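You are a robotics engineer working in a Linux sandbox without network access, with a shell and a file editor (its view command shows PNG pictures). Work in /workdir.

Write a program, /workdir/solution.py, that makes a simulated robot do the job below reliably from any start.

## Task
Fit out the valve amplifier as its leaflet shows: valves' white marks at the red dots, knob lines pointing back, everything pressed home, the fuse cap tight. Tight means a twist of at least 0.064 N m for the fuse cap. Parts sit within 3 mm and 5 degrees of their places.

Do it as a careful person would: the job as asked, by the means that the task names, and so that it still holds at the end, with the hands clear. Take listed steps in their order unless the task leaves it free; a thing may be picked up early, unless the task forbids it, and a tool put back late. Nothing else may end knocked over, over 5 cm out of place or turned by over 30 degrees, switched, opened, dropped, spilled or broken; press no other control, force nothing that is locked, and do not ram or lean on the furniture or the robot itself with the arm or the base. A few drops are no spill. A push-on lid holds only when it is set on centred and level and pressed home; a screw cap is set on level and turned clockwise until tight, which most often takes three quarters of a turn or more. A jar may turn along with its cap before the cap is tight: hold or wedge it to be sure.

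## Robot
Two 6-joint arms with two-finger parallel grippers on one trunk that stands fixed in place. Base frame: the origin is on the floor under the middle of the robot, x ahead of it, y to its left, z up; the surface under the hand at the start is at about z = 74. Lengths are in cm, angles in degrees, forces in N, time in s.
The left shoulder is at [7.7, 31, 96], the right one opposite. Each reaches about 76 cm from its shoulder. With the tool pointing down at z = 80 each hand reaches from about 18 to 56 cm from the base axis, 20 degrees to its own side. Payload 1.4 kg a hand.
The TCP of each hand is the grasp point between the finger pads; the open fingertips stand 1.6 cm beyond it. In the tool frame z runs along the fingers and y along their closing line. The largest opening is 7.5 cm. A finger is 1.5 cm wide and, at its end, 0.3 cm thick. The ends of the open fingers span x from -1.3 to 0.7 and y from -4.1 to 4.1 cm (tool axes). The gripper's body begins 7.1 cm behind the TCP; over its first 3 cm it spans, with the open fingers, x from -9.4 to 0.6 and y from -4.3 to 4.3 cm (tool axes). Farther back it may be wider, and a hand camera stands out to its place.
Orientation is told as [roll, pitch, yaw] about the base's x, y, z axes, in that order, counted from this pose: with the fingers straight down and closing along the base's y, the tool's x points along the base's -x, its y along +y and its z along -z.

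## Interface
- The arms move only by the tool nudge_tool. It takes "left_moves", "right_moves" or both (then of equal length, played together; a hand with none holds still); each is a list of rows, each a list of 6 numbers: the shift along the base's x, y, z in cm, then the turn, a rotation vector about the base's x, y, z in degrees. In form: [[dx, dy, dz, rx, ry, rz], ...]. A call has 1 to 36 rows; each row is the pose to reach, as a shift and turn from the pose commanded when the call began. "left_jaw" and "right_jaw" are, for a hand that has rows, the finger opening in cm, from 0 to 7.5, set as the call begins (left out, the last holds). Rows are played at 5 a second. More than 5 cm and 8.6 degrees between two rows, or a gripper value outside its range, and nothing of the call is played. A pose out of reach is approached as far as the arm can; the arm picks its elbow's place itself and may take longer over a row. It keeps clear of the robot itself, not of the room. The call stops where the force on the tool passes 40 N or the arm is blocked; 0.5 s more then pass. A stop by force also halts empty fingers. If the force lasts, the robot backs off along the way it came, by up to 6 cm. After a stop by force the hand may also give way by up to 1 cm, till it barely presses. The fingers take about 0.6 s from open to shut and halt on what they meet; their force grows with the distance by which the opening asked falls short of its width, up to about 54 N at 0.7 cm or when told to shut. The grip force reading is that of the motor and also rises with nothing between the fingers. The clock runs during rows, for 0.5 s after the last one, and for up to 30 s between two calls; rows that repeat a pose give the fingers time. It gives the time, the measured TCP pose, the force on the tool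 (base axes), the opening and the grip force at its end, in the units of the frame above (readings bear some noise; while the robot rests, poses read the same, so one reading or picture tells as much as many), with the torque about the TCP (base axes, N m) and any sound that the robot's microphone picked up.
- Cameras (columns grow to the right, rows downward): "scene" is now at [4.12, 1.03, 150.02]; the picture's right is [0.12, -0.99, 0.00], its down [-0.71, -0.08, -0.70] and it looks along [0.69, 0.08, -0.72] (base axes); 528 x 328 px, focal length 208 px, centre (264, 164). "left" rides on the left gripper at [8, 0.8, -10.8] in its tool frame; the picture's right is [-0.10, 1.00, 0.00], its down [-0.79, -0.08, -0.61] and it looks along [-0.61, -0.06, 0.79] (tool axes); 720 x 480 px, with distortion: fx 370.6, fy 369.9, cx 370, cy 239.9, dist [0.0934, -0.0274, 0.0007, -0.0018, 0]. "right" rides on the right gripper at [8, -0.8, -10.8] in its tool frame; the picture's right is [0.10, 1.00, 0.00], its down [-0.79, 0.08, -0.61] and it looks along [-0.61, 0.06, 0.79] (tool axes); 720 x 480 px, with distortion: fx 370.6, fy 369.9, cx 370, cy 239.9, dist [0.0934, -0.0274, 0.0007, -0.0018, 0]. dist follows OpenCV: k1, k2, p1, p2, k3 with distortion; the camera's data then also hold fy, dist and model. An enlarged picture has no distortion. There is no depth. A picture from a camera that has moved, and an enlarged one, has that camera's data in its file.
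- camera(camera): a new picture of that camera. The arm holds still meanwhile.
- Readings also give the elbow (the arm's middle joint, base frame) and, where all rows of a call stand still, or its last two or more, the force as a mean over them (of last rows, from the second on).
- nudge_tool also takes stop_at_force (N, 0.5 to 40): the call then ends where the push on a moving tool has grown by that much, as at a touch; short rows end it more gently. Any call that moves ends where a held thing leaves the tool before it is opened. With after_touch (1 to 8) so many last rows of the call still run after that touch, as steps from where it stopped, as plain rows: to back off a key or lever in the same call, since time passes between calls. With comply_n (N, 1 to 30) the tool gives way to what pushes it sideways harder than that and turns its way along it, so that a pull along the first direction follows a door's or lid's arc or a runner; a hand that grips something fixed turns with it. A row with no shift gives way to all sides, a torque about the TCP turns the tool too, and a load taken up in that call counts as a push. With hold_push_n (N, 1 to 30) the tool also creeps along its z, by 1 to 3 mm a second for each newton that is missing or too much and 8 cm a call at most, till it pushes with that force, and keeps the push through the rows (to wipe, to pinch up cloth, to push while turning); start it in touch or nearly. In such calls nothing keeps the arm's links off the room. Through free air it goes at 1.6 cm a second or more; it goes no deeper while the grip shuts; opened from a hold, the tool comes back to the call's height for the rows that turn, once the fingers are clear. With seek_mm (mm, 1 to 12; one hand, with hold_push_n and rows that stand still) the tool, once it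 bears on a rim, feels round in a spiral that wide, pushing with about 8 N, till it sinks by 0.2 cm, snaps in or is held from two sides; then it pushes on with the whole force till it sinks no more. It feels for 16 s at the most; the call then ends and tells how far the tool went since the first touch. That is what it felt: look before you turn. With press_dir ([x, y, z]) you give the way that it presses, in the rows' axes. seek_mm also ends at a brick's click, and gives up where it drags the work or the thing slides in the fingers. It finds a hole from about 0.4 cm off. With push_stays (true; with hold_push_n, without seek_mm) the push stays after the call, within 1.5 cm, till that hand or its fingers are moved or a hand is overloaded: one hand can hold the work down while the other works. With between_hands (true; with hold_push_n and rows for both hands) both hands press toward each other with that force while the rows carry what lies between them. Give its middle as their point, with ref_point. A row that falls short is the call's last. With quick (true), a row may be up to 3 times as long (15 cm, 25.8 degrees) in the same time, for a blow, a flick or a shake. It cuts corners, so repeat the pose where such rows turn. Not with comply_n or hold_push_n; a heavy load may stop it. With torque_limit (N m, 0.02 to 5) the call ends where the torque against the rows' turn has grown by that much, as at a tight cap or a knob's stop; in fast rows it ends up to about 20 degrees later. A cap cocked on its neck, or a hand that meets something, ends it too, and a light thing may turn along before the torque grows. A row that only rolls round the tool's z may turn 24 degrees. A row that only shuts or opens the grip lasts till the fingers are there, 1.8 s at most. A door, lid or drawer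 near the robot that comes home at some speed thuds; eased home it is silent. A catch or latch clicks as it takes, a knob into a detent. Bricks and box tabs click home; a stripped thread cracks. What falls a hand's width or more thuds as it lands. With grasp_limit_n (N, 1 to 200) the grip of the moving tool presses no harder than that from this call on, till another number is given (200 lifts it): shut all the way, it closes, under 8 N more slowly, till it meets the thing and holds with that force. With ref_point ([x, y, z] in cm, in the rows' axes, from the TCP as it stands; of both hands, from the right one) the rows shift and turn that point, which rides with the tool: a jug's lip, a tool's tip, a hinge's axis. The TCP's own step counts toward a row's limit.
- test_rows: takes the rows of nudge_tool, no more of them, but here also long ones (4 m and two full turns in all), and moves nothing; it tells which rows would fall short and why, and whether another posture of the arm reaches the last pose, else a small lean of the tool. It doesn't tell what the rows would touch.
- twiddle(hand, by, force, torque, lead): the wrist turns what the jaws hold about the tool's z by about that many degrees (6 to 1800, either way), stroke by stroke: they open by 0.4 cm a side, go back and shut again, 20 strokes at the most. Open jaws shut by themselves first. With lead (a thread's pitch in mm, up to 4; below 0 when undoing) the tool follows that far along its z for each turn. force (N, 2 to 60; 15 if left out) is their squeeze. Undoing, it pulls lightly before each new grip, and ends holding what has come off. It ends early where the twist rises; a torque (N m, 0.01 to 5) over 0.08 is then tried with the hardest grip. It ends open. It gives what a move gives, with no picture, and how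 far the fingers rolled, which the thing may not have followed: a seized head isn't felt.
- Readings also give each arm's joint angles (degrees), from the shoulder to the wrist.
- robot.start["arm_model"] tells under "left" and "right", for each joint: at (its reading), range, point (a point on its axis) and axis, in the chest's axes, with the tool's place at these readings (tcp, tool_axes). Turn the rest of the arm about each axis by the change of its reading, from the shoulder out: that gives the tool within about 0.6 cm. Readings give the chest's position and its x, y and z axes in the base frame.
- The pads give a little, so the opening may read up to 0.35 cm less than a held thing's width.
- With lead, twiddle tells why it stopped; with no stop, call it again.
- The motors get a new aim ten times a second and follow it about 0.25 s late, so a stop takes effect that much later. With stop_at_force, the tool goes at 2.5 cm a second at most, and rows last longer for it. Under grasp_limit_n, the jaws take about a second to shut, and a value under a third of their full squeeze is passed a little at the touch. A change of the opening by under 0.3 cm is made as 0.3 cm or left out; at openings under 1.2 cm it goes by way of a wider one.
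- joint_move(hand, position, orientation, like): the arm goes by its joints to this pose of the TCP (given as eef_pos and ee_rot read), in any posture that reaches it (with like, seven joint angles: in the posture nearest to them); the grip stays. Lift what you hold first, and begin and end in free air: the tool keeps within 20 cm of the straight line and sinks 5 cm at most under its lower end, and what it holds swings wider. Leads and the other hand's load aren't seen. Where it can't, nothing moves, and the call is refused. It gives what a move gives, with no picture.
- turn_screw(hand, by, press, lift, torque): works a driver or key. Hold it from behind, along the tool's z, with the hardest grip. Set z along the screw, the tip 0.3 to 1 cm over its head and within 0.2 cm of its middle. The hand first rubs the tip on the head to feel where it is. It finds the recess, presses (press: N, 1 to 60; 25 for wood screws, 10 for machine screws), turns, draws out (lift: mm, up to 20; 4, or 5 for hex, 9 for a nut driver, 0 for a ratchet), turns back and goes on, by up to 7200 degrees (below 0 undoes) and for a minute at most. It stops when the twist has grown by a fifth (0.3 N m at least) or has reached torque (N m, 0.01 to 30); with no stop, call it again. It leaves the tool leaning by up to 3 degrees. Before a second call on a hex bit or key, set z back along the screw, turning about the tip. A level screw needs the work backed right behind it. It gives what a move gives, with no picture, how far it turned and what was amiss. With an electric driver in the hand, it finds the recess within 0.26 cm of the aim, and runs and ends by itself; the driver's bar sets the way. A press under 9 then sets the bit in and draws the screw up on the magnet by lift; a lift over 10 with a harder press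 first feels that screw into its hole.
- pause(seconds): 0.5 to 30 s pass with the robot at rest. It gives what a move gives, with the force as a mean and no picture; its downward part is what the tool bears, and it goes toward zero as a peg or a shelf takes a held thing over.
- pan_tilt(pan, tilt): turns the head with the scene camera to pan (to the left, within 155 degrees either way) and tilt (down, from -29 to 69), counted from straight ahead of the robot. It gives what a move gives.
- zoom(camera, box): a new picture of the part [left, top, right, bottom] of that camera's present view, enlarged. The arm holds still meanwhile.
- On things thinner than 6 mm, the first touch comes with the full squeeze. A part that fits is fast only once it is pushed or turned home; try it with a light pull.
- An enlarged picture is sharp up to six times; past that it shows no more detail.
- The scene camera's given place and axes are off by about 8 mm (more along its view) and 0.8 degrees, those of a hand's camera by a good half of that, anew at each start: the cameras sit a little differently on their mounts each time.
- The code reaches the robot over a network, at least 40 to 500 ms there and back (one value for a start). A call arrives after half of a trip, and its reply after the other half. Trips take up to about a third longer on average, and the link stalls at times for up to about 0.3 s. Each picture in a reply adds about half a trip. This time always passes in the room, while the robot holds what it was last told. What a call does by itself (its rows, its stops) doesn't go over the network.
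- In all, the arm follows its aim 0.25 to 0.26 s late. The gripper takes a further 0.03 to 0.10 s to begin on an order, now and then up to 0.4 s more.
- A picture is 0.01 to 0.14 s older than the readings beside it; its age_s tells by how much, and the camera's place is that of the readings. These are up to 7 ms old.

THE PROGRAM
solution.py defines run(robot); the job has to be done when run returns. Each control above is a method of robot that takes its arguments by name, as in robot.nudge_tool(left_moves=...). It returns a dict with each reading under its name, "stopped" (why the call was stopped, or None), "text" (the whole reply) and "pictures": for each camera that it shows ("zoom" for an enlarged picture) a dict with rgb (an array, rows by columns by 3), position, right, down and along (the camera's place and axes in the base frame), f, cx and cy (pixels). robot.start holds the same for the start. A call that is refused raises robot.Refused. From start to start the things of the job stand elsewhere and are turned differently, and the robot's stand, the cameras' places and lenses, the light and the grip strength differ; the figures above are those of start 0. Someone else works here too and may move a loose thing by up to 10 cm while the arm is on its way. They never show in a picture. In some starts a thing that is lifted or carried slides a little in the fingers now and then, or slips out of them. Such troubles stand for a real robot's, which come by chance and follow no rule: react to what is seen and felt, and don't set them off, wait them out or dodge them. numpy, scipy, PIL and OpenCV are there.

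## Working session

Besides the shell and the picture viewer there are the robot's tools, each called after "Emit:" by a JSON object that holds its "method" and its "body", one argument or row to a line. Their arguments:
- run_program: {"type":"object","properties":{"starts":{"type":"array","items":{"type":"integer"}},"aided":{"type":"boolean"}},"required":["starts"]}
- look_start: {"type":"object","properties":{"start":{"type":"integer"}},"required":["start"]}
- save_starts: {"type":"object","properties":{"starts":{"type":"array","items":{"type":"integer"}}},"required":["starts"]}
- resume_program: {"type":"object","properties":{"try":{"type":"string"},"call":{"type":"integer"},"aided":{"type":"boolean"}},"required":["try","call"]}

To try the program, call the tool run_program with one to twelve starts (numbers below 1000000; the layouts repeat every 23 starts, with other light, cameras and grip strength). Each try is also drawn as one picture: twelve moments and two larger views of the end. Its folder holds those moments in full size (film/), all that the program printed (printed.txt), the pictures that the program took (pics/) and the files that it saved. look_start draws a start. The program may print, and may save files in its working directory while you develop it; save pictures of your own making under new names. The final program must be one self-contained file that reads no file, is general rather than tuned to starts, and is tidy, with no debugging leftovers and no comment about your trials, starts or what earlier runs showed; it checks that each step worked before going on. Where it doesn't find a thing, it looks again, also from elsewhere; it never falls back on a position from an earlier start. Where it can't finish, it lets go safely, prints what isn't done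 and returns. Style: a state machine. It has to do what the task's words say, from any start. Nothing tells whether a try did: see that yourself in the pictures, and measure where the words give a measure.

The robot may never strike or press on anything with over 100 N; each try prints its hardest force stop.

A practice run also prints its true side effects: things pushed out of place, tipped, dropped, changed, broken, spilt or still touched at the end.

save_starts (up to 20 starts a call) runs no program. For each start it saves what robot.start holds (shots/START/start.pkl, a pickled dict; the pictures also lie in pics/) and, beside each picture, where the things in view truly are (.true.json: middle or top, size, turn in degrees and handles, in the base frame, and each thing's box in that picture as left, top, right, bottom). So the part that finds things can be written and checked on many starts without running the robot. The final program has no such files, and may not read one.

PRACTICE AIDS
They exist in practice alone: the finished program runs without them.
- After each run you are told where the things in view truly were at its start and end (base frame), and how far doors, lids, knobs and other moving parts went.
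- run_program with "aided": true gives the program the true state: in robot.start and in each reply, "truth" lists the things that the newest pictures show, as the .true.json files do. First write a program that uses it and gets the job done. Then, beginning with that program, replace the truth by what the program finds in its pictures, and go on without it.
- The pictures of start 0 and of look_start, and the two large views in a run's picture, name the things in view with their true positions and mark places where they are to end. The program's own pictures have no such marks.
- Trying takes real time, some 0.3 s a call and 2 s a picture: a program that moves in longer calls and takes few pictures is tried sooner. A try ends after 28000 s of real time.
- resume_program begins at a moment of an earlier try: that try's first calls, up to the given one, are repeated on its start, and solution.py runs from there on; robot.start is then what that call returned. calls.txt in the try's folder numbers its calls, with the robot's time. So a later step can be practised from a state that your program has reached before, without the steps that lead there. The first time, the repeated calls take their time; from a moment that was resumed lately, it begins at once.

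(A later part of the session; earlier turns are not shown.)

```bash
cd /workdir && cat src/arm.py src/model.py
```

```text
# -------------------------------------------------------------------- arms

class Trouble(Exception):
    """A step did not go as it should."""


class Stopped(Trouble):
    """A move was cut short."""


class Belief:
    """Kalman filter of how far the hand truly is from where the motors put it."""
    OFFSET, SAG, FOOT, TWIST = slice(0, 6), slice(6, 10), slice(10, 13), slice(13, 16)
    PLAY, TARGET = slice(16, 22), slice(22, 26)
    SPREAD = vec(1.3, 1.0, 1.2, 2.0, 2.0, 2.0, 0.6, 0.6, 0.6, 0.6, 1.2, 1.2, 0.2, 0.5, 0.5, 0.5,
                 0.2, 0.25, 0.3, 0.5, 0.5, 0.5, 0.0, 0.0, 0.0, 0.0)
    LEVERS = vec(45.0, 25.0, 8.0, 8.0)

    def __init__(self, kinematics):
        self.kinematics = kinematics
        self.state = np.zeros(len(self.SPREAD))
        self.covariance = np.diag(self.SPREAD ** 2)
        self.joints, self.target = np.zeros(6), None

    def aim_at(self, thing):
        """From now on the place of this thing is estimated along with the hand's."""
        self.target = thing
        self.covariance[self.TARGET] = self.covariance[:, self.TARGET] = 0.0
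        self.covariance[self.TARGET, self.TARGET] = np.diag(vec(0.5, 0.5, 0.05, 8.0) ** 2)

    def place(self, thing, state):
        if thing is not self.target:
            return thing.place
        x, y, z, turn = state[self.TARGET]
        return stepped(thing.place, vec(x, y, z, 0, 0, turn))

    def kept(self, q):
        """How much of the play seen at the last look still holds at these joint angles."""
        return 0.97 * math.exp(-np.linalg.norm(q - self.joints) / 40.0)

    def tool(self, q, state=None):
        if state is None:
            state = self.state.copy()
            state[self.PLAY] *= self.kept(q)
        points, axes, T = self.kinematics.frames(q)
        lever = np.cross(axes, apply(T, (-4.4, 0, -12)) - points)[1:5, 2] / self.LEVERS
        true = q + state[self.OFFSET] + state[self.PLAY] + np.r_[0, state[self.SAG] * lever, 0]
        return shifted(self.kinematics.frames(true)[2], state[self.FOOT]) @ pose(rotation=rot(state[self.TWIST]))

    def joints_for(self, goal):
        """Motor angles that bring the true hand to the goal, or None."""
        aim = goal
        for _ in range(4):
            q = self.kinematics.solve(aim)
            if q is None:
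                return None
            aim = stepped(aim, difference(goal, self.tool(q)))
        return self.kinematics.solve(aim)

    def slopes(self, q, point):
        """Shift of a tool point and turn of the true hand for a degree at each joint."""
        at = pose(point)
        return np.array([difference(self.tool(q + 0.01 * e) @ at, self.tool(q) @ at) / 0.01 for e in np.eye(6)]).T

    def expect(self, q, mount, thing):
        """Pose of a thing in the hand camera's frame, and its slopes against the state."""
        keep = np.ones(len(self.state))
        keep[self.PLAY] = self.kept(q)
        self.state, self.joints = self.state * keep, q
        self.covariance = self.covariance * np.outer(keep, keep) + np.diag((1 - keep ** 2) * self.SPREAD ** 2)

        def seen(state):
            return inverse(self.tool(q, state) @ mount) @ self.place(thing, state)

        T = seen(self.state)
        return T, np.array([own_step(seen(self.state + 0.01 * e), T) / 0.01 for e in np.eye(len(self.state))]).T

    def learn(self, slopes, spread, step, remaining):
        gain = self.covariance @ slopes.T @ np.linalg.inv(spread)
        self.state = self.state + gain @ step
        self.covariance = self.covariance - gain @ (spread - remaining) @ gain.T
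        if self.target is not None:
            self.target.place = self.place(self.target, self.state)
        self.state[self.TARGET] = 0.0


class Viewer:
    """One of the cameras; camera is where it is believed to be."""
    doubt = 0.4    # cm by which its height over the table may be off

    def __init__(self, link, name):
        self.link, self.name = link, name
        self.lens = View(link.robot.start["pictures"][name])

    def hand(self, margin):
        """What rides in front of the lens, as screens in the camera's frame."""
        return []

    def picture(self):
        return View(self.link.robot.camera(camera=self.name)["pictures"][self.name])

    def close_up(self, points, border):
        """An enlarged picture round points of the base frame."""
        points, size = apply(inverse(self.camera), points), self.lens.size
        pixels = self.lens.project(points)
        half = np.ptp(pixels, axis=0) / 2 + border * self.lens.focal / max(points[:, 2].mean(), 1.0)
        half = size * np.clip((half / size).max(), 1 / 12, 0.48)
        middle = np.clip((pixels.min(axis=0) + pixels.max(axis=0)) / 2, half, size - half)
        box = np.r_[middle - half, middle + half].tolist()
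        return View(self.link.robot.zoom(camera=self.name, box=box)["pictures"]["zoom"])


class Head(Viewer):
    def __init__(self, link):
        super().__init__(link, "scene")
        self.error, self.doubt = np.eye(4), 1.0

    @property
    def camera(self):
        return self.lens.pose @ self.error

    def face(self, point):
        way = point - self.camera[:3, 3]
        self.link.call("pan_tilt", pan=bearing(way), tilt=min(math.degrees(math.asin(-unit(way)[2])), 68.0))
        self.lens = self.picture()


class Arm(Viewer):
    """One arm: its commanded pose, its readings and moves that allow for the joints' friction."""
    FRICTION = vec(0.2, 0.8, 0.25, 0.25, 0.3, 0.25)
    FINEST = vec(0.04, 0.08, 0.12, 0.06, 0.06, 0.12)
    STIFFNESS = vec(80.0, 80.0, 80.0, 10.0, 10.0, 10.0)

    def __init__(self, link, side):
        super().__init__(link, side)
        self.side = side
        self.kinematics = Kinematics(link.robot.start["arm_model"][side], vec(0, 0, link.reading["chest position"][2]))
        self.belief = Belief(self.kinematics)
        self.command = self.read
        self.mount = inverse(self.read) @ self.lens.pose
        self.held = None

    @property
    def read(self):
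        turn = Rotation.from_euler("xyz", self.link.reading[self.side + "_ee_rot"], degrees=True)
        return pose(self.link.reading[self.side + "_eef_pos"], turn.as_matrix() @ TOOL_DOWN)

    @property
    def joints(self):
        q = self.kinematics.solve(self.read)
        return q if q is not None else np.delete(vec(*self.link.reading[self.side + "_joint angles"]), 2)

    @property
    def tool(self):
        return self.belief.tool(self.joints)

    @property
    def camera(self):
        return self.tool @ self.mount

    def hand(self, margin):
        return [(Gripper(self.opening), inverse(self.mount), margin)]

    @property
    def opening(self):
        return self.link.reading[self.side + "_opening"]

    @property
    def force(self):
        reading = self.link.reading
        return vec(*(reading.get(self.side + "_mean force") or reading[self.side + "_wrist_force"]))

    def allows(self, q):
        return bool(((q > self.kinematics.limits[:, 0] + 1) & (q < self.kinematics.limits[:, 1] - 1)).all())

    def play(self, poses, jaw=None, **options):
        """Command these poses, one to a row."""
        for first in range(0, len(poses), 36):
            part = poses[first:first + 36]
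            arguments = {self.side + "_moves": [difference(T, self.command).tolist() for T in part]}
            if jaw is not None:
                arguments[self.side + "_jaw"] = float(jaw)
            reply = self.link.call("nudge_tool", **arguments, **options)
            self.command = part[-1]
            if reply["stopped"] or "out of reach" in reply["text"]:
                self.anchor()
            if reply["stopped"]:
                raise Stopped(f"the {self.side} arm {reply['stopped']}")

    def anchor(self):
        """Command the pose that the arm has now. Rows count from the command, which a stop leaves unknown."""
        reading, self.command = self.link.reading, self.read
        try:
            self.link.call("joint_move", hand=self.side, position=reading[self.side + "_eef_pos"],
                           orientation=reading[self.side + "_ee_rot"], like=reading[self.side + "_joint angles"])
        except self.link.robot.Refused:
            pass

    def glide(self, path, pace=1.0, rest=0, **options):
        """Command the joints through a list of postures, in rows that are short enough."""
        poses, last = [], self.command
        q = self.kinematics.solve(last)
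        q = self.joints if q is None else q
        for goal in path:
            for share in np.linspace(0, 1, 2 + int(4 * np.abs(goal - q).max()))[1:]:
                T = self.kinematics.frames(q + share * (goal - q))[2]
                step = difference(T, last)
                if np.linalg.norm(step[:3]) > 3.0 * pace or np.linalg.norm(step[3:]) > 6.0 * pace:
                    poses.append(T)
                    last = T
            q = goal
        poses += [self.kinematics.frames(q)[2]] * (1 + rest)
        self.play(poses, **options)

    @property
    def trail(self):
        """How far each joint's command is ahead of the joint."""
        ordered = self.kinematics.solve(self.command)
        return np.zeros(6) if ordered is None else ordered - self.joints

    def follow(self, path, push=0.0, point=(0, 0, 0), rest=0, **options):
        """Move the true hand through the poses, each joint led by what its friction takes; push presses it down."""
        q, lead, poses = self.joints, np.clip(self.trail, -2 * self.FRICTION, 2 * self.FRICTION), []
        for goal in path:
            ahead = self.belief.joints_for(goal)
            if ahead is None:
                raise Trouble("a pose is out of reach")
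            lead = np.clip(lead + 6 * (ahead - q), -self.FRICTION, self.FRICTION)
            q = ahead
            poses.append(self.kinematics.frames(q + lead + self.wind_up(q, push, point))[2])
        self.play(poses + poses[-1:] * rest, **options)

    def line(self, goal, step=1.0, **options):
        start, way = self.tool, difference(goal, self.tool)
        count = max(1, math.ceil(max(np.linalg.norm(way[:3]) / step, np.linalg.norm(way[3:]) / (3 * step))))
        self.follow([stepped(start, way * k / count) for k in range(1, count + 1)], **options)

    def settle(self, goal, point, within, tries=5, upward=UP):
        """Bring a point of the tool to where the goal has it. A miss along upward counts for little.

        The large joints stick and slip, so the last millimetres are left to the wrist."""
        weights = np.diag(vec(1, 1, 0.2, 0.04, 0.04, 0.04))
        weights[:2, 2] = -upward[:2]
        for _ in range(tries):
            q, trail = self.joints, self.trail
            off = weights @ np.r_[apply(goal, point) - apply(self.tool, point), difference(goal, self.tool)[3:]]
            if np.linalg.norm(off) < within:
                return
            slopes = weights @ self.belief.slopes(q, point)
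            for joints in ([3, 4, 5], [1, 3, 4, 5], [0, 1, 3, 4, 5], range(6)):
                gap = np.zeros(6)
                gap[joints] = np.linalg.lstsq(slopes[:, joints], off, rcond=0.002)[0]
                if np.linalg.norm(off - slopes @ gap) < 0.8 * within:
                    break
            moves, way = np.abs(gap) > self.FINEST, np.sign(gap)
            if not moves.any():
                return
            ahead = way * np.clip(way * trail + 0.3 * self.FRICTION, 0.6 * self.FRICTION, 2.0)
            self.glide([q + np.where(moves, gap + ahead, 0.8 * trail)])

    def arc(self, point):
        """How a point of the tool moves for each cm that the shoulder alone lifts it."""
        slope = self.belief.slopes(self.joints, point)[:3, 1]
        return slope / slope[2]

    def sink(self, point, depth):
        """Lower a point of the tool by the shoulder alone; the other joints stick, so it cannot stray."""
        q, trail = self.joints, self.trail
        last = math.copysign(self.FRICTION[1], depth) - depth / self.belief.slopes(q, point)[2, 1]
        leads = np.linspace(trail[1], last, 4 + int(4 * abs(depth)))[1:]
        self.play([self.kinematics.frames(q + np.r_[0.8 * trail[0], lead, 0.8 * trail[2:]])[2] for lead in leads])

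    def wind_up(self, q, force, point):
        """How far the joints' commands must lead them for a point of the tool to press down with this force."""
        return np.degrees(-force * np.degrees(self.belief.slopes(q, point)[2]) / 100 / self.STIFFNESS) if force else 0.0

    def bear(self, force, point):
        """Press a point of the tool down. The robot ends so firm a push as a stop, which takes the push off again."""
        try:
            self.glide([self.joints + self.wind_up(self.joints, force, point)], pace=1.25, rest=1)
        except Stopped:
            pass

    def relax(self):
        """Take the push off whatever the hand touches."""
        for _ in range(2):
            self.glide([self.joints], pace=0.5, rest=1)

    def grip(self, opening, rows=4, **options):
        self.play([self.command] * rows, jaw=opening, **options)


class Link:
    """The robot with its newest reading."""

    def __init__(self, robot):
        self.robot, self.reading, self.sounds = robot, robot.start, []

    def call(self, name, **arguments):
        self.reading = getattr(self.robot, name)(**arguments)
        self.sounds += [line for line in self.reading["text"].split("\n") if line.startswith("heard")]
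        return self.reading

    def snapped(self):
        """Whether a part has been heard to snap home, and not to pop out again."""
        heard = " ".join(self.sounds)
        return heard.rfind("snap") > heard.rfind("pop")
# ------------------------------------------------- the amplifier and its parts
# The amplifier's frame lies on the table under its middle, x toward its back.

TABLE = 74.0
SOCKET_TOP = 6.9
PLATE = SOCKET_TOP - 1.7
SOCKET_Y = {"driver": 8.8, "output L": 2.7, "output R": -3.1, "rectifier": -8.9}
HOLES = np.array([(-0.6, 0.595), (-0.6, -0.595), (0.55, 0.555), (0.55, -0.555), (-1.39, 0.0)])
FRONT_ROW = -5.84
DIALS = {"small knob": (6.2, 1.448), "large knob": (0.0, 1.9)}
HOLDER_Y = -8.5
SOCKET = Lathe([(1.8, PLATE), (1.8, SOCKET_TOP)])
SHAFT = Lathe([(0.62, PLATE), (0.62, PLATE + 0.25), (0.3, PLATE + 0.25), (0.3, PLATE + 1.49)])
HOLDER = Lathe([(0.937, PLATE), (0.937, PLATE + 1.3), (0.625, PLATE + 1.3), (0.625, PLATE + 2.13)])
TRANSFORMERS = [Box((4.0, 5.5, PLATE), (8.4, 10.9, 10.2)), Box((4.0, -1.1, PLATE), (8.4, 4.3, 10.2)),
                Box((4.0, -11.1, PLATE), (8.4, -3.4, 11.4))]
CHASSIS = [(box, np.eye(4)) for box in (Box((-8.5, -12, 0), (8.5, 12, PLATE)), Box((-8.7, 12, 0), (8.7, 13.2, PLATE + 0.2)),
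                                        Box((-8.7, -13.2, 0), (8.7, -12, PLATE + 0.2)))]
FITTINGS = ([(SOCKET, pose((0, y, 0))) for y in SOCKET_Y.values()]
            + [(SHAFT, pose((FRONT_ROW, y, 0))) for y, _ in DIALS.values()]
            + [(HOLDER, pose((FRONT_ROW, HOLDER_Y, 0)))] + [(box, np.eye(4)) for box in TRANSFORMERS])


def amplifier_marks(eye, screens=()):
    """Holes, dots, dial ticks and edges of the amplifier that can be seen from the eye."""
    marks = Marks([(x, y + dy, SOCKET_TOP) for y in SOCKET_Y.values() for x, dy in HOLES], (1, 0, 0), 0.21)
    for y, radius in DIALS.values():
        angles = np.radians(27.0 * np.arange(-5, 6))
        marks += Marks([(FRONT_ROW + radius * math.cos(a), y + radius * math.sin(a), PLATE) for a in angles],
                       (1, 0, 0), 0.1)
    marks += line_marks((-8.31, -11.5, PLATE - 0.13), (-8.31, 11.5, PLATE - 0.13), 0.7)
    for y in (-11.9, 11.92):
        marks += line_marks((-8, y, PLATE - 0.04), (3.5, y, PLATE - 0.04), 0.7)
    for box in TRANSFORMERS:
        low, high = box.middle[1] - box.half[1] + 0.5, box.middle[1] + box.half[1] - 0.5
        marks += line_marks((4.03, low, PLATE), (4.03, high, PLATE), 0.9)
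    for y in SOCKET_Y.values():
        marks += ring_marks(1.77, SOCKET_TOP - 0.03, 0.8).moved(pose((0, y, 0)))
    at = vec(FRONT_ROW, HOLDER_Y, 0)
    corners = list(zip(HOLDER.r, HOLDER.z))
    holder = flank_marks(*corners[:2], eye - at, 0.2) + flank_marks(*corners[2:], eye - at, 0.2)
    for corner in (corners[0], corners[1], corners[3], (0.34, HOLDER.top - 0.02)):
        holder += ring_marks(*corner, 0.25)
    marks += holder.moved(pose(at))
    solids = [(shape, place, -0.06) for shape, place in FITTINGS] + list(screens)
    return marks[~hidden(marks.points, eye, solids)]


def finger_marks(opening):
    """The outline of the two fingers as their own camera sees it, in the tool frame."""
    outer = [(0.45, 0.27, 1.55), (0.45, 0.74, -1.08), (0.5, 1.24, -2.4), (0.55, 1.77, -3.8)]
    inner = [(0.35, 0.0, 1.6), (-0.75, 0.0, 1.6), (-2.6, 0.06, -0.4), (-4.08, 0.12, -2.4)]
    marks = Marks()
    for side in (-1, 1):
        for corners in (outer, inner):
            corners = [(x, side * (opening / 2 + y), z) for x, y, z in corners]
            for start, end in zip(corners, corners[1:]):
                marks += line_marks(start, end, 0.2)
        marks += Marks([(0.42, side * (opening / 2 + y), 1.6) for y in (0.1, 0.135, 0.17)], (0, 1, 0))
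    return marks
```

```bash
cd /workdir && cat src/parts.py src/find.py
```

```text
RED, GOLD, WOOD, BLUE, DARK, BRIGHT = range(6)


class Badge:
    """A white stripe that shows how a round thing is turned: (x, z) points along it, and half its angle."""

    def __init__(self, points, half):
        self.points, self.half = np.insert(np.array(points, float), 1, 0.0, axis=1), int(half)

    def turn(self, view, T, solids):
        """By how many degrees the thing at T has to be turned for its stripe to match the picture, or None."""
        points = np.array([self.points @ rot_z(angle).T for angle in range(360)])
        pixels = view.project(apply(T, points))
        seen = ~hidden(points.reshape(-1, 3), inverse(T)[:3, 3], solids).reshape(360, -1) & view.contains(pixels)
        colours = np.log(view.sample(pixels) + 8)
        shade = seen * (2 * colours.min(axis=-1) - colours.max(axis=-1))

        def mean(offset, reach):
            total, count = (np.roll(ndimage.uniform_filter1d(a.sum(axis=1, dtype=float), 2 * reach + 1, mode="wrap"), -offset)
                            for a in (shade, seen))
            return np.where(count > 0.3 * len(self.points), total / np.maximum(count, 0.01), np.nan)

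        contrast = np.nan_to_num(mean(0, self.half - 1) - np.maximum(mean(self.half + 5, 3), mean(-self.half - 5, 3)))
        across, along = np.gradient(pixels.mean(axis=1), axis=0), pixels[:, -1] - pixels[:, 0]
        area = np.abs(across[:, 0] * along[:, 1] - across[:, 1] * along[:, 0])
        contrast[area < 0.28 * area.max()] = 0.0
        best = int(contrast.argmax())
        rival = contrast[np.abs(wrap(np.arange(360) - best)) > 2 * self.half].max()
        return float(wrap(best)) if contrast[best] > max(0.35, 1.5 * rival) else None


class Swatch:
    """Points of a thing that have one colour, and points round them that have not."""

    def __init__(self, colour, inside, outside):
        self.colour, self.points = colour, np.r_[inside, outside]
        self.weights = np.r_[np.full(len(inside), 1 / len(inside)), np.full(len(outside), -1 / len(outside))]


def circle(radius, height, count=12):
    angle = np.linspace(0, 2 * np.pi, count, endpoint=False)
    return np.c_[radius * np.cos(angle), radius * np.sin(angle), np.full(count, height)]


def lattice(xs, ys, height):
    return np.array([(x, y, height) for x in xs for y in ys], float)


class Thing:
    """Something that can be fitted to a picture, by the circles and outlines of its round body."""
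    angular = False      # whether its outline changes as it turns
    badge = None         # the stripe that shows the turn of a round thing, where that matters
    turn_seen = False    # whether this stripe has been seen
    rings = ()           # sharp circular edges, as (radius, height)
    flanks = ()          # sharp outlines, as pairs of (radius, height)
    spacing = 0.12       # distance between marks along an edge
    swatches = ()        # its colours, by which it is told from afar
    grain = 0.3          # step of a search for these colours
    yaws = (0,)          # turns that this search tries
    stands = 0.0         # height of its frame over the table where it is laid out
    holder = None        # the block in which it stands, or the amplifier once it is fitted
    place = None         # its pose in the base frame, once it is found
    former = None        # the point at which it stood before it went missing
    likeness = 0.0       # how well the head last saw its colours at its place

    def details(self, eye):
        return Marks()

    def match(self, view, T, screens):
        """1 if the picture shows that this thing and not one of a like shape is at T, -1 if another, 0 if unsure."""
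        return 1

    def marks(self, eye, screens):
        """The marks that can be seen from the eye (own frame) past the screens."""
        marks = self.details(eye)
        for ring in self.rings:
            marks += ring_marks(*ring, self.spacing)
        for flank in self.flanks:
            marks += flank_marks(*flank, eye, self.spacing)
        return marks[~hidden(marks.points, eye, [(self.opaque, np.eye(4), -0.04)] + screens)]


class Amplifier(Thing):
    name, angular, grain, yaws = "amplifier", True, 1.2, range(-90, 91, 10)
    body = Box((-8.7, -13.2, 0), (8.7, 13.2, PLATE))
    swatches = (Swatch(BRIGHT, lattice((-7, -4, -1, 2), range(-10, 11, 4), PLATE),
                       np.r_[lattice((-10.5, 6.5), range(-10, 11, 4), PLATE), lattice((-6, -2, 2), (-14, 14), PLATE)]),
                Swatch(DARK, lattice((-8.5,), range(-10, 11, 2), PLATE / 2), lattice((-6.5, -11.5), range(-10, 11, 4), 2.5)))

    def marks(self, eye, screens):
        return amplifier_marks(eye, screens)


class Block(Thing):
    """A wooden block in which parts stand."""
    angular = True

    def __init__(self, name, depth, width, height, holes):
        self.name, self.holes = name, holes
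        self.body = self.opaque = Box((-depth / 2, -width / 2, 0), (depth / 2, width / 2, height))
        self.grain, self.yaws = depth / 16 + 0.1, range(-45, 45, 10) if depth == width else range(-90, 90, 15)
        shares = np.linspace(-0.5, 0.5, 5)
        rim = np.r_[lattice(shares, (-0.5, 0.5), 0), lattice((-0.5, 0.5), shares[1:-1], 0)]
        self.swatches = (Swatch(WOOD, rim * (depth - 1.4, width - 1.4, 0) + UP * height,
                                rim * (depth + 3, width + 3, 0) + UP * height / 2),)

    def details(self, eye):
        (x, y, z), marks = self.body.high, Marks()
        corners = [(x, y), (-x, y), (-x, -y), (x, -y)]
        for first, second in zip(corners, corners[1:] + corners[:1]):
            for start, end in (((*first, 0), (*second, 0)), ((*first, z), (*second, z)), ((*first, 0), (*first, z))):
                marks += line_marks(start, end, x / 10)
        return marks


class Part(Thing):
    """A loose part. Its frame lies in the middle of its underside, x toward the amplifier's back when fitted."""
    hangs = 0.0          # how far it reaches below its frame
    draw = 0.0           # how far it sticks in the block that holds it
    pad = (-0.3, 0.0, 0.8)
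    squeeze = 40.0
    leeway = 0.08        # how far off it may be aimed at its opening
    probes = (0.5, 1.2)  # how far beyond that opening the hand is sent to try it
    fastening = "press"  # the state that makes it fast
    faint = False        # whether it is better found by its block than by itself
    leans = range(10, 56, 5)
    turns = range(-90, 91, 10)

    def __init__(self, name, profile, seat, gates, grip_height):
        self.name, self.seat = name, pose(seat)
        self.body = self.opaque = Lathe(profile)
        self.gates, self.grip_height = gates, grip_height
        self.width = 2 * float(self.body.radius_at(grip_height))
        self.shoulder = self.body.z[self.body.r >= self.width / 2].max()    # the highest point that is as wide as this
        self.standoff = self.body.top - grip_height + 3.5

    @property
    def guide(self):
        """The thing that the hand steers by on its way to the part."""
        return self.holder if self.faint and self.holder is not None else self

    def hold(self, heading, lean, back=0.0):
        """The tool's pose in the part's frame, drawn back along the fingers by so much."""
        R = hand_rotation(heading, lean)
        return pose(vec(0, 0, self.grip_height) - R @ (self.pad + back * UP), R)

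    def skin(self):
        """Points round the part, with room below it for a slide in the fingers."""
        return np.concatenate([circle(self.body.radius, z, 8) for z in np.linspace(-self.hangs - 1.0, self.body.top, 5)])


class Valve(Part):
    stands, hangs, draw, pad = 2.0, 1.4, 1.4, (0.0, 0.0, 0.0)
    turns, probes = range(-50, 51, 10), (0.5, 1.2, 2.0)
    badge = Badge([(-1.48, z) for z in np.linspace(0.4, 1.7, 6)], 8.2)

    def __init__(self, name, colour, height, collar, disc, bulbous):
        self.glass, self.collar, self.colour = [(1.4, 2.3), (1.4, height - 1.35)], collar, colour
        if bulbous:
            self.glass = [(1.35, 2.3), (1.74, 0.425 * height), (1.9, 0.617 * height), (1.36, 0.797 * height),
                          (1.36, height - 1.22)]
        profile = [(1.46, 0), (1.46, collar), *self.glass, (1.1, height - 0.45), (0.5, height)]
        super().__init__(name, profile, (0, SOCKET_Y[name], SOCKET_TOP), (1.45,), 0.59 * height if bulbous else 5.0)
        self.opaque = Lathe([(1.46, 0), (1.46, collar), (0.5, collar), (0.5, 3.0), (0.85, 3.0), (0.85, disc),
                             (1.15, disc), (1.15, height - 0.75), (0.5, height - 0.15)])
        self.rings = ((1.46, 0.0), (1.46, collar), (1.362, collar), (1.16, disc))
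        self.flanks = (((1.46, 0.05), (1.46, 2.05)), *zip(self.glass, self.glass[1:]))

    def match(self, view, T, screens):
        """Valves are told apart by the colour of their collars."""
        eye, points = inverse(T)[:3, 3], np.concatenate([circle(1.46, z, 36) for z in (0.6, 1.0, 1.4)])
        points = points[(unit(eye - points) * unit(points * (1, 1, 0))).sum(axis=1) > 0.2]
        pixels = view.project(apply(T, points[~hidden(points, eye, screens)]))
        pixels = pixels[view.contains(pixels)]
        if len(pixels) < 18:
            return 0
        red, green, blue = np.log(np.median(view.sample(pixels), axis=0) + 6)
        shown = {RED: red > green + 0.65, BLUE: blue > green + 0.15, DARK: blue < green < red < green + 0.5}
        return 1 if shown[self.colour] else -int(any(shown.values()))

    def details(self, eye):
        marks = dome_marks(*self.glass[-1], self.body.top, eye)
        for side in (-1, 1):
            marks += line_marks((-1.474, side * 0.21, 0.25), (-1.474, side * 0.21, 1.85), 0.08)
            pin = vec(-0.6, side * 0.595, 0)
            marks += flank_marks((0.184, -1.27), (0.184, 0), eye - pin, 0.1).moved(pose(pin))
        for z in (0.18, self.collar - 0.18):
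            marks += line_marks((-1.474, -0.15, z), (-1.474, 0.15, z), 0.08)
        return marks


class Shield(Part):
    pad, spacing = (0.0, 0.0, 0.0), 0.2
    rings = ((2.05, 0.0), (2.0, 9.6), (0.78, 9.6))
    flanks = (((2.05, 0.1), (2.05, 9.4)),)
    swatches = (Swatch(DARK, circle(0.3, 9.6, 4), circle(1.4, 9.6)),)

    def __init__(self):
        super().__init__("shield", [(2.05, 0), (2.05, 9.6)], (0, SOCKET_Y["driver"], PLATE), (9.1, 1.7), 7.6)


class Fuse(Part):
    stands, draw, squeeze, spacing, fastening, faint = 0.4, 1.2, 25.0, 0.05, "lower", True
    rings = ((0.3175, 0.055), (0.263, 0.61), (0.3175, 2.645), (0.263, 3.2))
    flanks = (((0.3175, 0.08), (0.3175, 0.52)), ((0.292, 0.7), (0.292, 2.5)), ((0.3175, 2.68), (0.3175, 3.12)))

    def __init__(self):
        super().__init__("fuse", [(0.3175, 0), (0.3175, 3.2)], (FRONT_ROW, HOLDER_Y, PLATE), (2.13,), 2.75)
        self.opaque = Lathe([(0.26, 0), (0.3175, 0.055), (0.3175, 0.55), (0.26, 0.61), (0, 0.61), (0, 2.59), (0.26, 2.59),
                             (0.3175, 2.645), (0.3175, 3.145), (0.26, 3.2)])


class Cap(Part):
    fastening, leans = "set_on", (35, 40)
    rings = ((0.98, 0.0), (0.91, 2.2))
    flanks = (((0.99, 0.05), (0.99, 2.05)),)
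    swatches = (Swatch(DARK, circle(0.65, 1.1, 8), circle(2.4, 1.1)),)

    def __init__(self):
        super().__init__("fuse cap", [(1.0, 0), (1.0, 2.2)], (FRONT_ROW, HOLDER_Y, PLATE + 1.3), (0.83,), 1.55)


class Knob(Part):
    spacing, squeeze = 0.07, 50.0

    def __init__(self, name, radius, colour):
        skirt, self.face = 1.1 * radius, 0.9 * radius
        profile = [(skirt, 0), (skirt, 0.2), (radius, 0.35), (radius, 1.76), (self.face, 1.9)]
        super().__init__(name, profile, (FRONT_ROW, DIALS[name][0], PLATE + 0.3), (1.3,), 1.4)
        self.swatches = (Swatch(colour, circle(0.65 * radius, 1.0, 8), circle(radius + 1.4, 1.0)),)
        self.badge = Badge([(x * self.face, 1.92) for x in np.linspace(0.45, 0.9, 6)], 7.0 / self.face)
        self.rings, self.flanks = ((skirt, 0.0), (self.face, 1.9)), (((radius - 0.02, 0.5), (radius - 0.02, 1.7)),)

    def details(self, eye):
        sides = (line_marks((0.2, y, 1.926), (self.face - 0.05, y, 1.926), 0.05) for y in (-0.085, 0.085))
        return sum(sides, Marks())


def parts_in_order():
    return [Valve("rectifier", RED, 8.7, 2.087, 7.15, True), Valve("output R", DARK, 9.3, 2.11, 7.5, True),
            Valve("output L", DARK, 9.3, 2.11, 7.5, True), Valve("driver", BLUE, 7.4, 2.16, 6.61, False),
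            Shield(), Fuse(), Cap(), Knob("small knob", 1.05, RED), Knob("large knob", 1.45, GOLD)]


ROBOT_PLATE = Box((-8.2, -43.2, 79.8), (16.2, 43.2, 86.2))    # the robot's own base, on which the arms stand
WALLS = (Box((-90, -70, -10), (40, -59, 80)), Box((25, -70, 0), (40, 70, 30)))    # side wall and leaflets, from the amplifier
SHOULDER = Lathe([(4.3, -10.0), (4.3, -5.0), (6.2, -3.0), (6.2, 7.0)])    # an arm's first two joints, round its foot
# ------------------------------------------------------ finding things from afar

ZONE = Box((-32, -50, 0), (20, 40, 0))    # where things are looked for, round the amplifier


def ramp(values, low, high):
    return np.clip((values - low) / (high - low), 0, 1)


class Finding:
    """Where a fit puts a thing that stands upright at a known height, and how sure that is."""

    def __init__(self, subject, fit, camera, height):
        found, eye = camera @ fit.T @ subject.spin, camera[:3, 3]
        ray = found[:3, 3] - eye
        self.place = pose(eye + ray * (height - eye[2]) / ray[2], rot_z(bearing(found[:3, 0])))
        self.fit, self.turn_seen, self.likeness, self.match = fit, subject.turn_seen, 0.0, 0


class Outlook:
    """A camera's present view, in which things are looked for by their colours and then, enlarged, by their edges."""

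    def __init__(self, viewer, view, room):
        self.viewer, self.view, self.room, self.camera = viewer, view, room, viewer.camera
        self.eye, self.back = self.camera[:3, 3], inverse(self.camera)
        table = self.eye * (1, 1, 0) + UP * TABLE + disc(100, 2.0)
        table = table[self.sees(table) & (table[:, 0] > 0)]
        grey = np.median(view.sample(self.pixels(table)) if len(table) > 20 else view.rgb.reshape(-1, 3), axis=0)
        shade = np.log((cv2.GaussianBlur(view.rgb, (0, 0), 0.8) + 6) / (grey + 6))
        red, blue, light = shade[..., 0] - shade[..., 1], shade[..., 2] - shade[..., 1], shade.max(axis=2)
        warm = ramp(red - blue, 0.25, 0.45) * ramp(-blue - 0.3 * red, -0.05, 0.1)
        yellow = ramp(-blue - 1.5 * red, 0.0, 0.15)
        self.colours = [ramp(red + 0.8 * blue, 0.25, 0.5) * ramp(red, 0.3, 0.5), warm * yellow, warm * (1 - yellow),
                        ramp(blue - red, 0.25, 0.5), ramp(-light, 0.35, 0.65), ramp(light, 0.15, 0.35)]

    def pixels(self, points):
        return self.view.project(apply(self.back, points))

    def shows(self, points):
        return self.view.contains(self.pixels(points)) & (apply(self.back, points)[..., 2] > 5)

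    def sees(self, points, without=None):
        """Which points are in the picture with nothing known in front of them."""
        seen = self.shows(points)
        screens = self.room.screens(without) + moved_screens(self.camera, self.viewer.hand(0.15))
        seen[seen] = ~hidden(points[seen], self.eye, screens)
        return seen

    def likeness(self, thing, points, yaw=0.0):
        """How well the picture has the thing's colours if it stands at each of the points."""
        return np.mean([self.view.sample(self.pixels(points[:, None] + swatch.points @ rot_z(yaw).T),
                                         self.colours[swatch.colour]) @ swatch.weights for swatch in thing.swatches], axis=0)

    def likeness_in_place(self, thing):
        return self.likeness(thing, thing.place[None, :3, 3], bearing(thing.place[:3, 0]))[0]

    def guesses(self, thing, around, zone):
        """The best few poses in a zone round a pose at which the picture has the thing's colours."""
        points = apply(around, zone.grid(thing.grain, 0.0))
        tell = thing.swatches[0].points[0, 2] * UP
        points, options = points[self.shows(points + tell)], []
        for yaw in bearing(around[:3, 0]) + np.array(thing.yaws if len(points) else []):
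            score = self.likeness(thing, points, yaw)
            options.append(np.c_[points, np.full(len(points), yaw), score][score > 0.3])
        options, found = np.concatenate(options or [np.zeros((0, 5))]), []
        options = options[self.sees(options[:, :3] + tell, without=thing)]
        while len(options) and len(found) < 5:
            best = options[options[:, 4].argmax()]
            found.append(pose(best[:3], rot_z(best[3])))
            options = options[(np.linalg.norm(options[:, :3] - best[:3], axis=1) > 6 * thing.grain)
                              | (np.abs(wrap(2 * (options[:, 3] - best[3]))) > 50)]
        return found

    def close_up(self, thing, places):
        return self.viewer.close_up(np.concatenate([apply(place, thing.body.corners()) for place in places]), 3.0)

    def measure(self, thing, guess, view, doubt):
        subject = Subject(thing, self.back @ guess, self.viewer, self.room)
        fit = subject.fit(view, variances(doubt, doubt, max(0.3 * doubt, self.viewer.doubt), 0.7, 0.7, 6.0))
        finding = Finding(subject, fit, self.camera, guess[2, 3])
        finding.match = thing.match(view, subject.expected, subject.screens(subject.expected))
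        if thing.swatches:
            finding.likeness = self.likeness(thing, finding.place[None, :3, 3], bearing(finding.place[:3, 0]))[0]
        return finding

    def find(self, thing, around, zone):
        """The best finding of a thing that stands on the table, or None."""
        findings = []
        for guess in self.guesses(thing, around, zone):
            finding = self.measure(thing, guess, self.close_up(thing, [guess]), 1.3 * thing.grain)
            if finding.fit.support > 0.6 and finding.likeness > 0.4:
                findings.append(finding)
                if finding.fit.support > 0.75:
                    break
        return max(findings, key=lambda finding: finding.fit.support + finding.likeness, default=None)

    def fill(self, block):
        """Tell in which holes of the block those of its parts stand that are not yet known, and how they are turned."""
        riders = self.room.riders(block)
        parts = [part for part in riders if not part.turn_seen]
        holes = [block.place @ pose((x, y, riders[0].stands)) for x, y in block.holes]
        holes = [hole for hole in holes
                 if all(np.linalg.norm((part.place - hole)[:2, 3]) > 2 for part in riders if part.turn_seen)]
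        for part in parts:
            part.place = None
        view = self.close_up(parts[0], holes)
        findings = [[self.measure(part, hole, view, 0.12) for hole in holes] for part in parts]
        order = max(itertools.permutations(range(len(holes)), len(parts)),
                    key=lambda order: math.fsum(row[k].fit.support + 0.5 * row[k].match for row, k in zip(findings, order)))
        for part, k in zip(parts, order):
            part.place = holes[k]
        for part in parts:
            finding = self.measure(part, part.place, view, 0.12)
            part.place[:3, :3], part.turn_seen = finding.place[:3, :3], finding.turn_seen

    def look_for(self, things):
        """Note the places of those things that are in view, and of the parts that stand in them."""
        for thing in things:
            finding = self.find(thing, self.room.amplifier.place, ZONE)
            if finding is not None:
                thing.place, thing.turn_seen = finding.place, finding.turn_seen
                if self.room.riders(thing):
                    self.fill(thing)


class Coverage:
    """How likely each spot of the table is to hold a missing thing."""

    def __init__(self, room):
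        cells = ZONE.grid(4.0, 1.0)
        cells = cells[room.amplifier.body.distance(cells) > 1]
        self.cells, self.looks = apply(room.amplifier.place, cells), 0
        self.odds = np.exp(-(np.linalg.norm(cells, axis=1) / 35) ** 2)
        self.odds[ROBOT_PLATE.distance(self.cells * (1, 1, 0) + UP * ROBOT_PLATE.middle[2]) < 0.5] *= 0.05
        for thing in room.missing():
            if thing.former is not None:
                self.odds *= 1 + 9 * (np.linalg.norm((self.cells - thing.former)[:, :2], axis=1) < 12)

    def note(self, outlook):
        self.odds[outlook.sees(self.cells)] *= 0.2
        self.looks += 1

    def next_spot(self):
        nearness = np.exp(-np.square(self.cells[:, None] - self.cells).sum(axis=2) / 10.0 ** 2)
        best = int((self.odds * (nearness @ self.odds)).argmax())
        self.odds *= 1 - 0.5 * nearness[best]
        self.looks += 0.25
        return self.cells[best]
```

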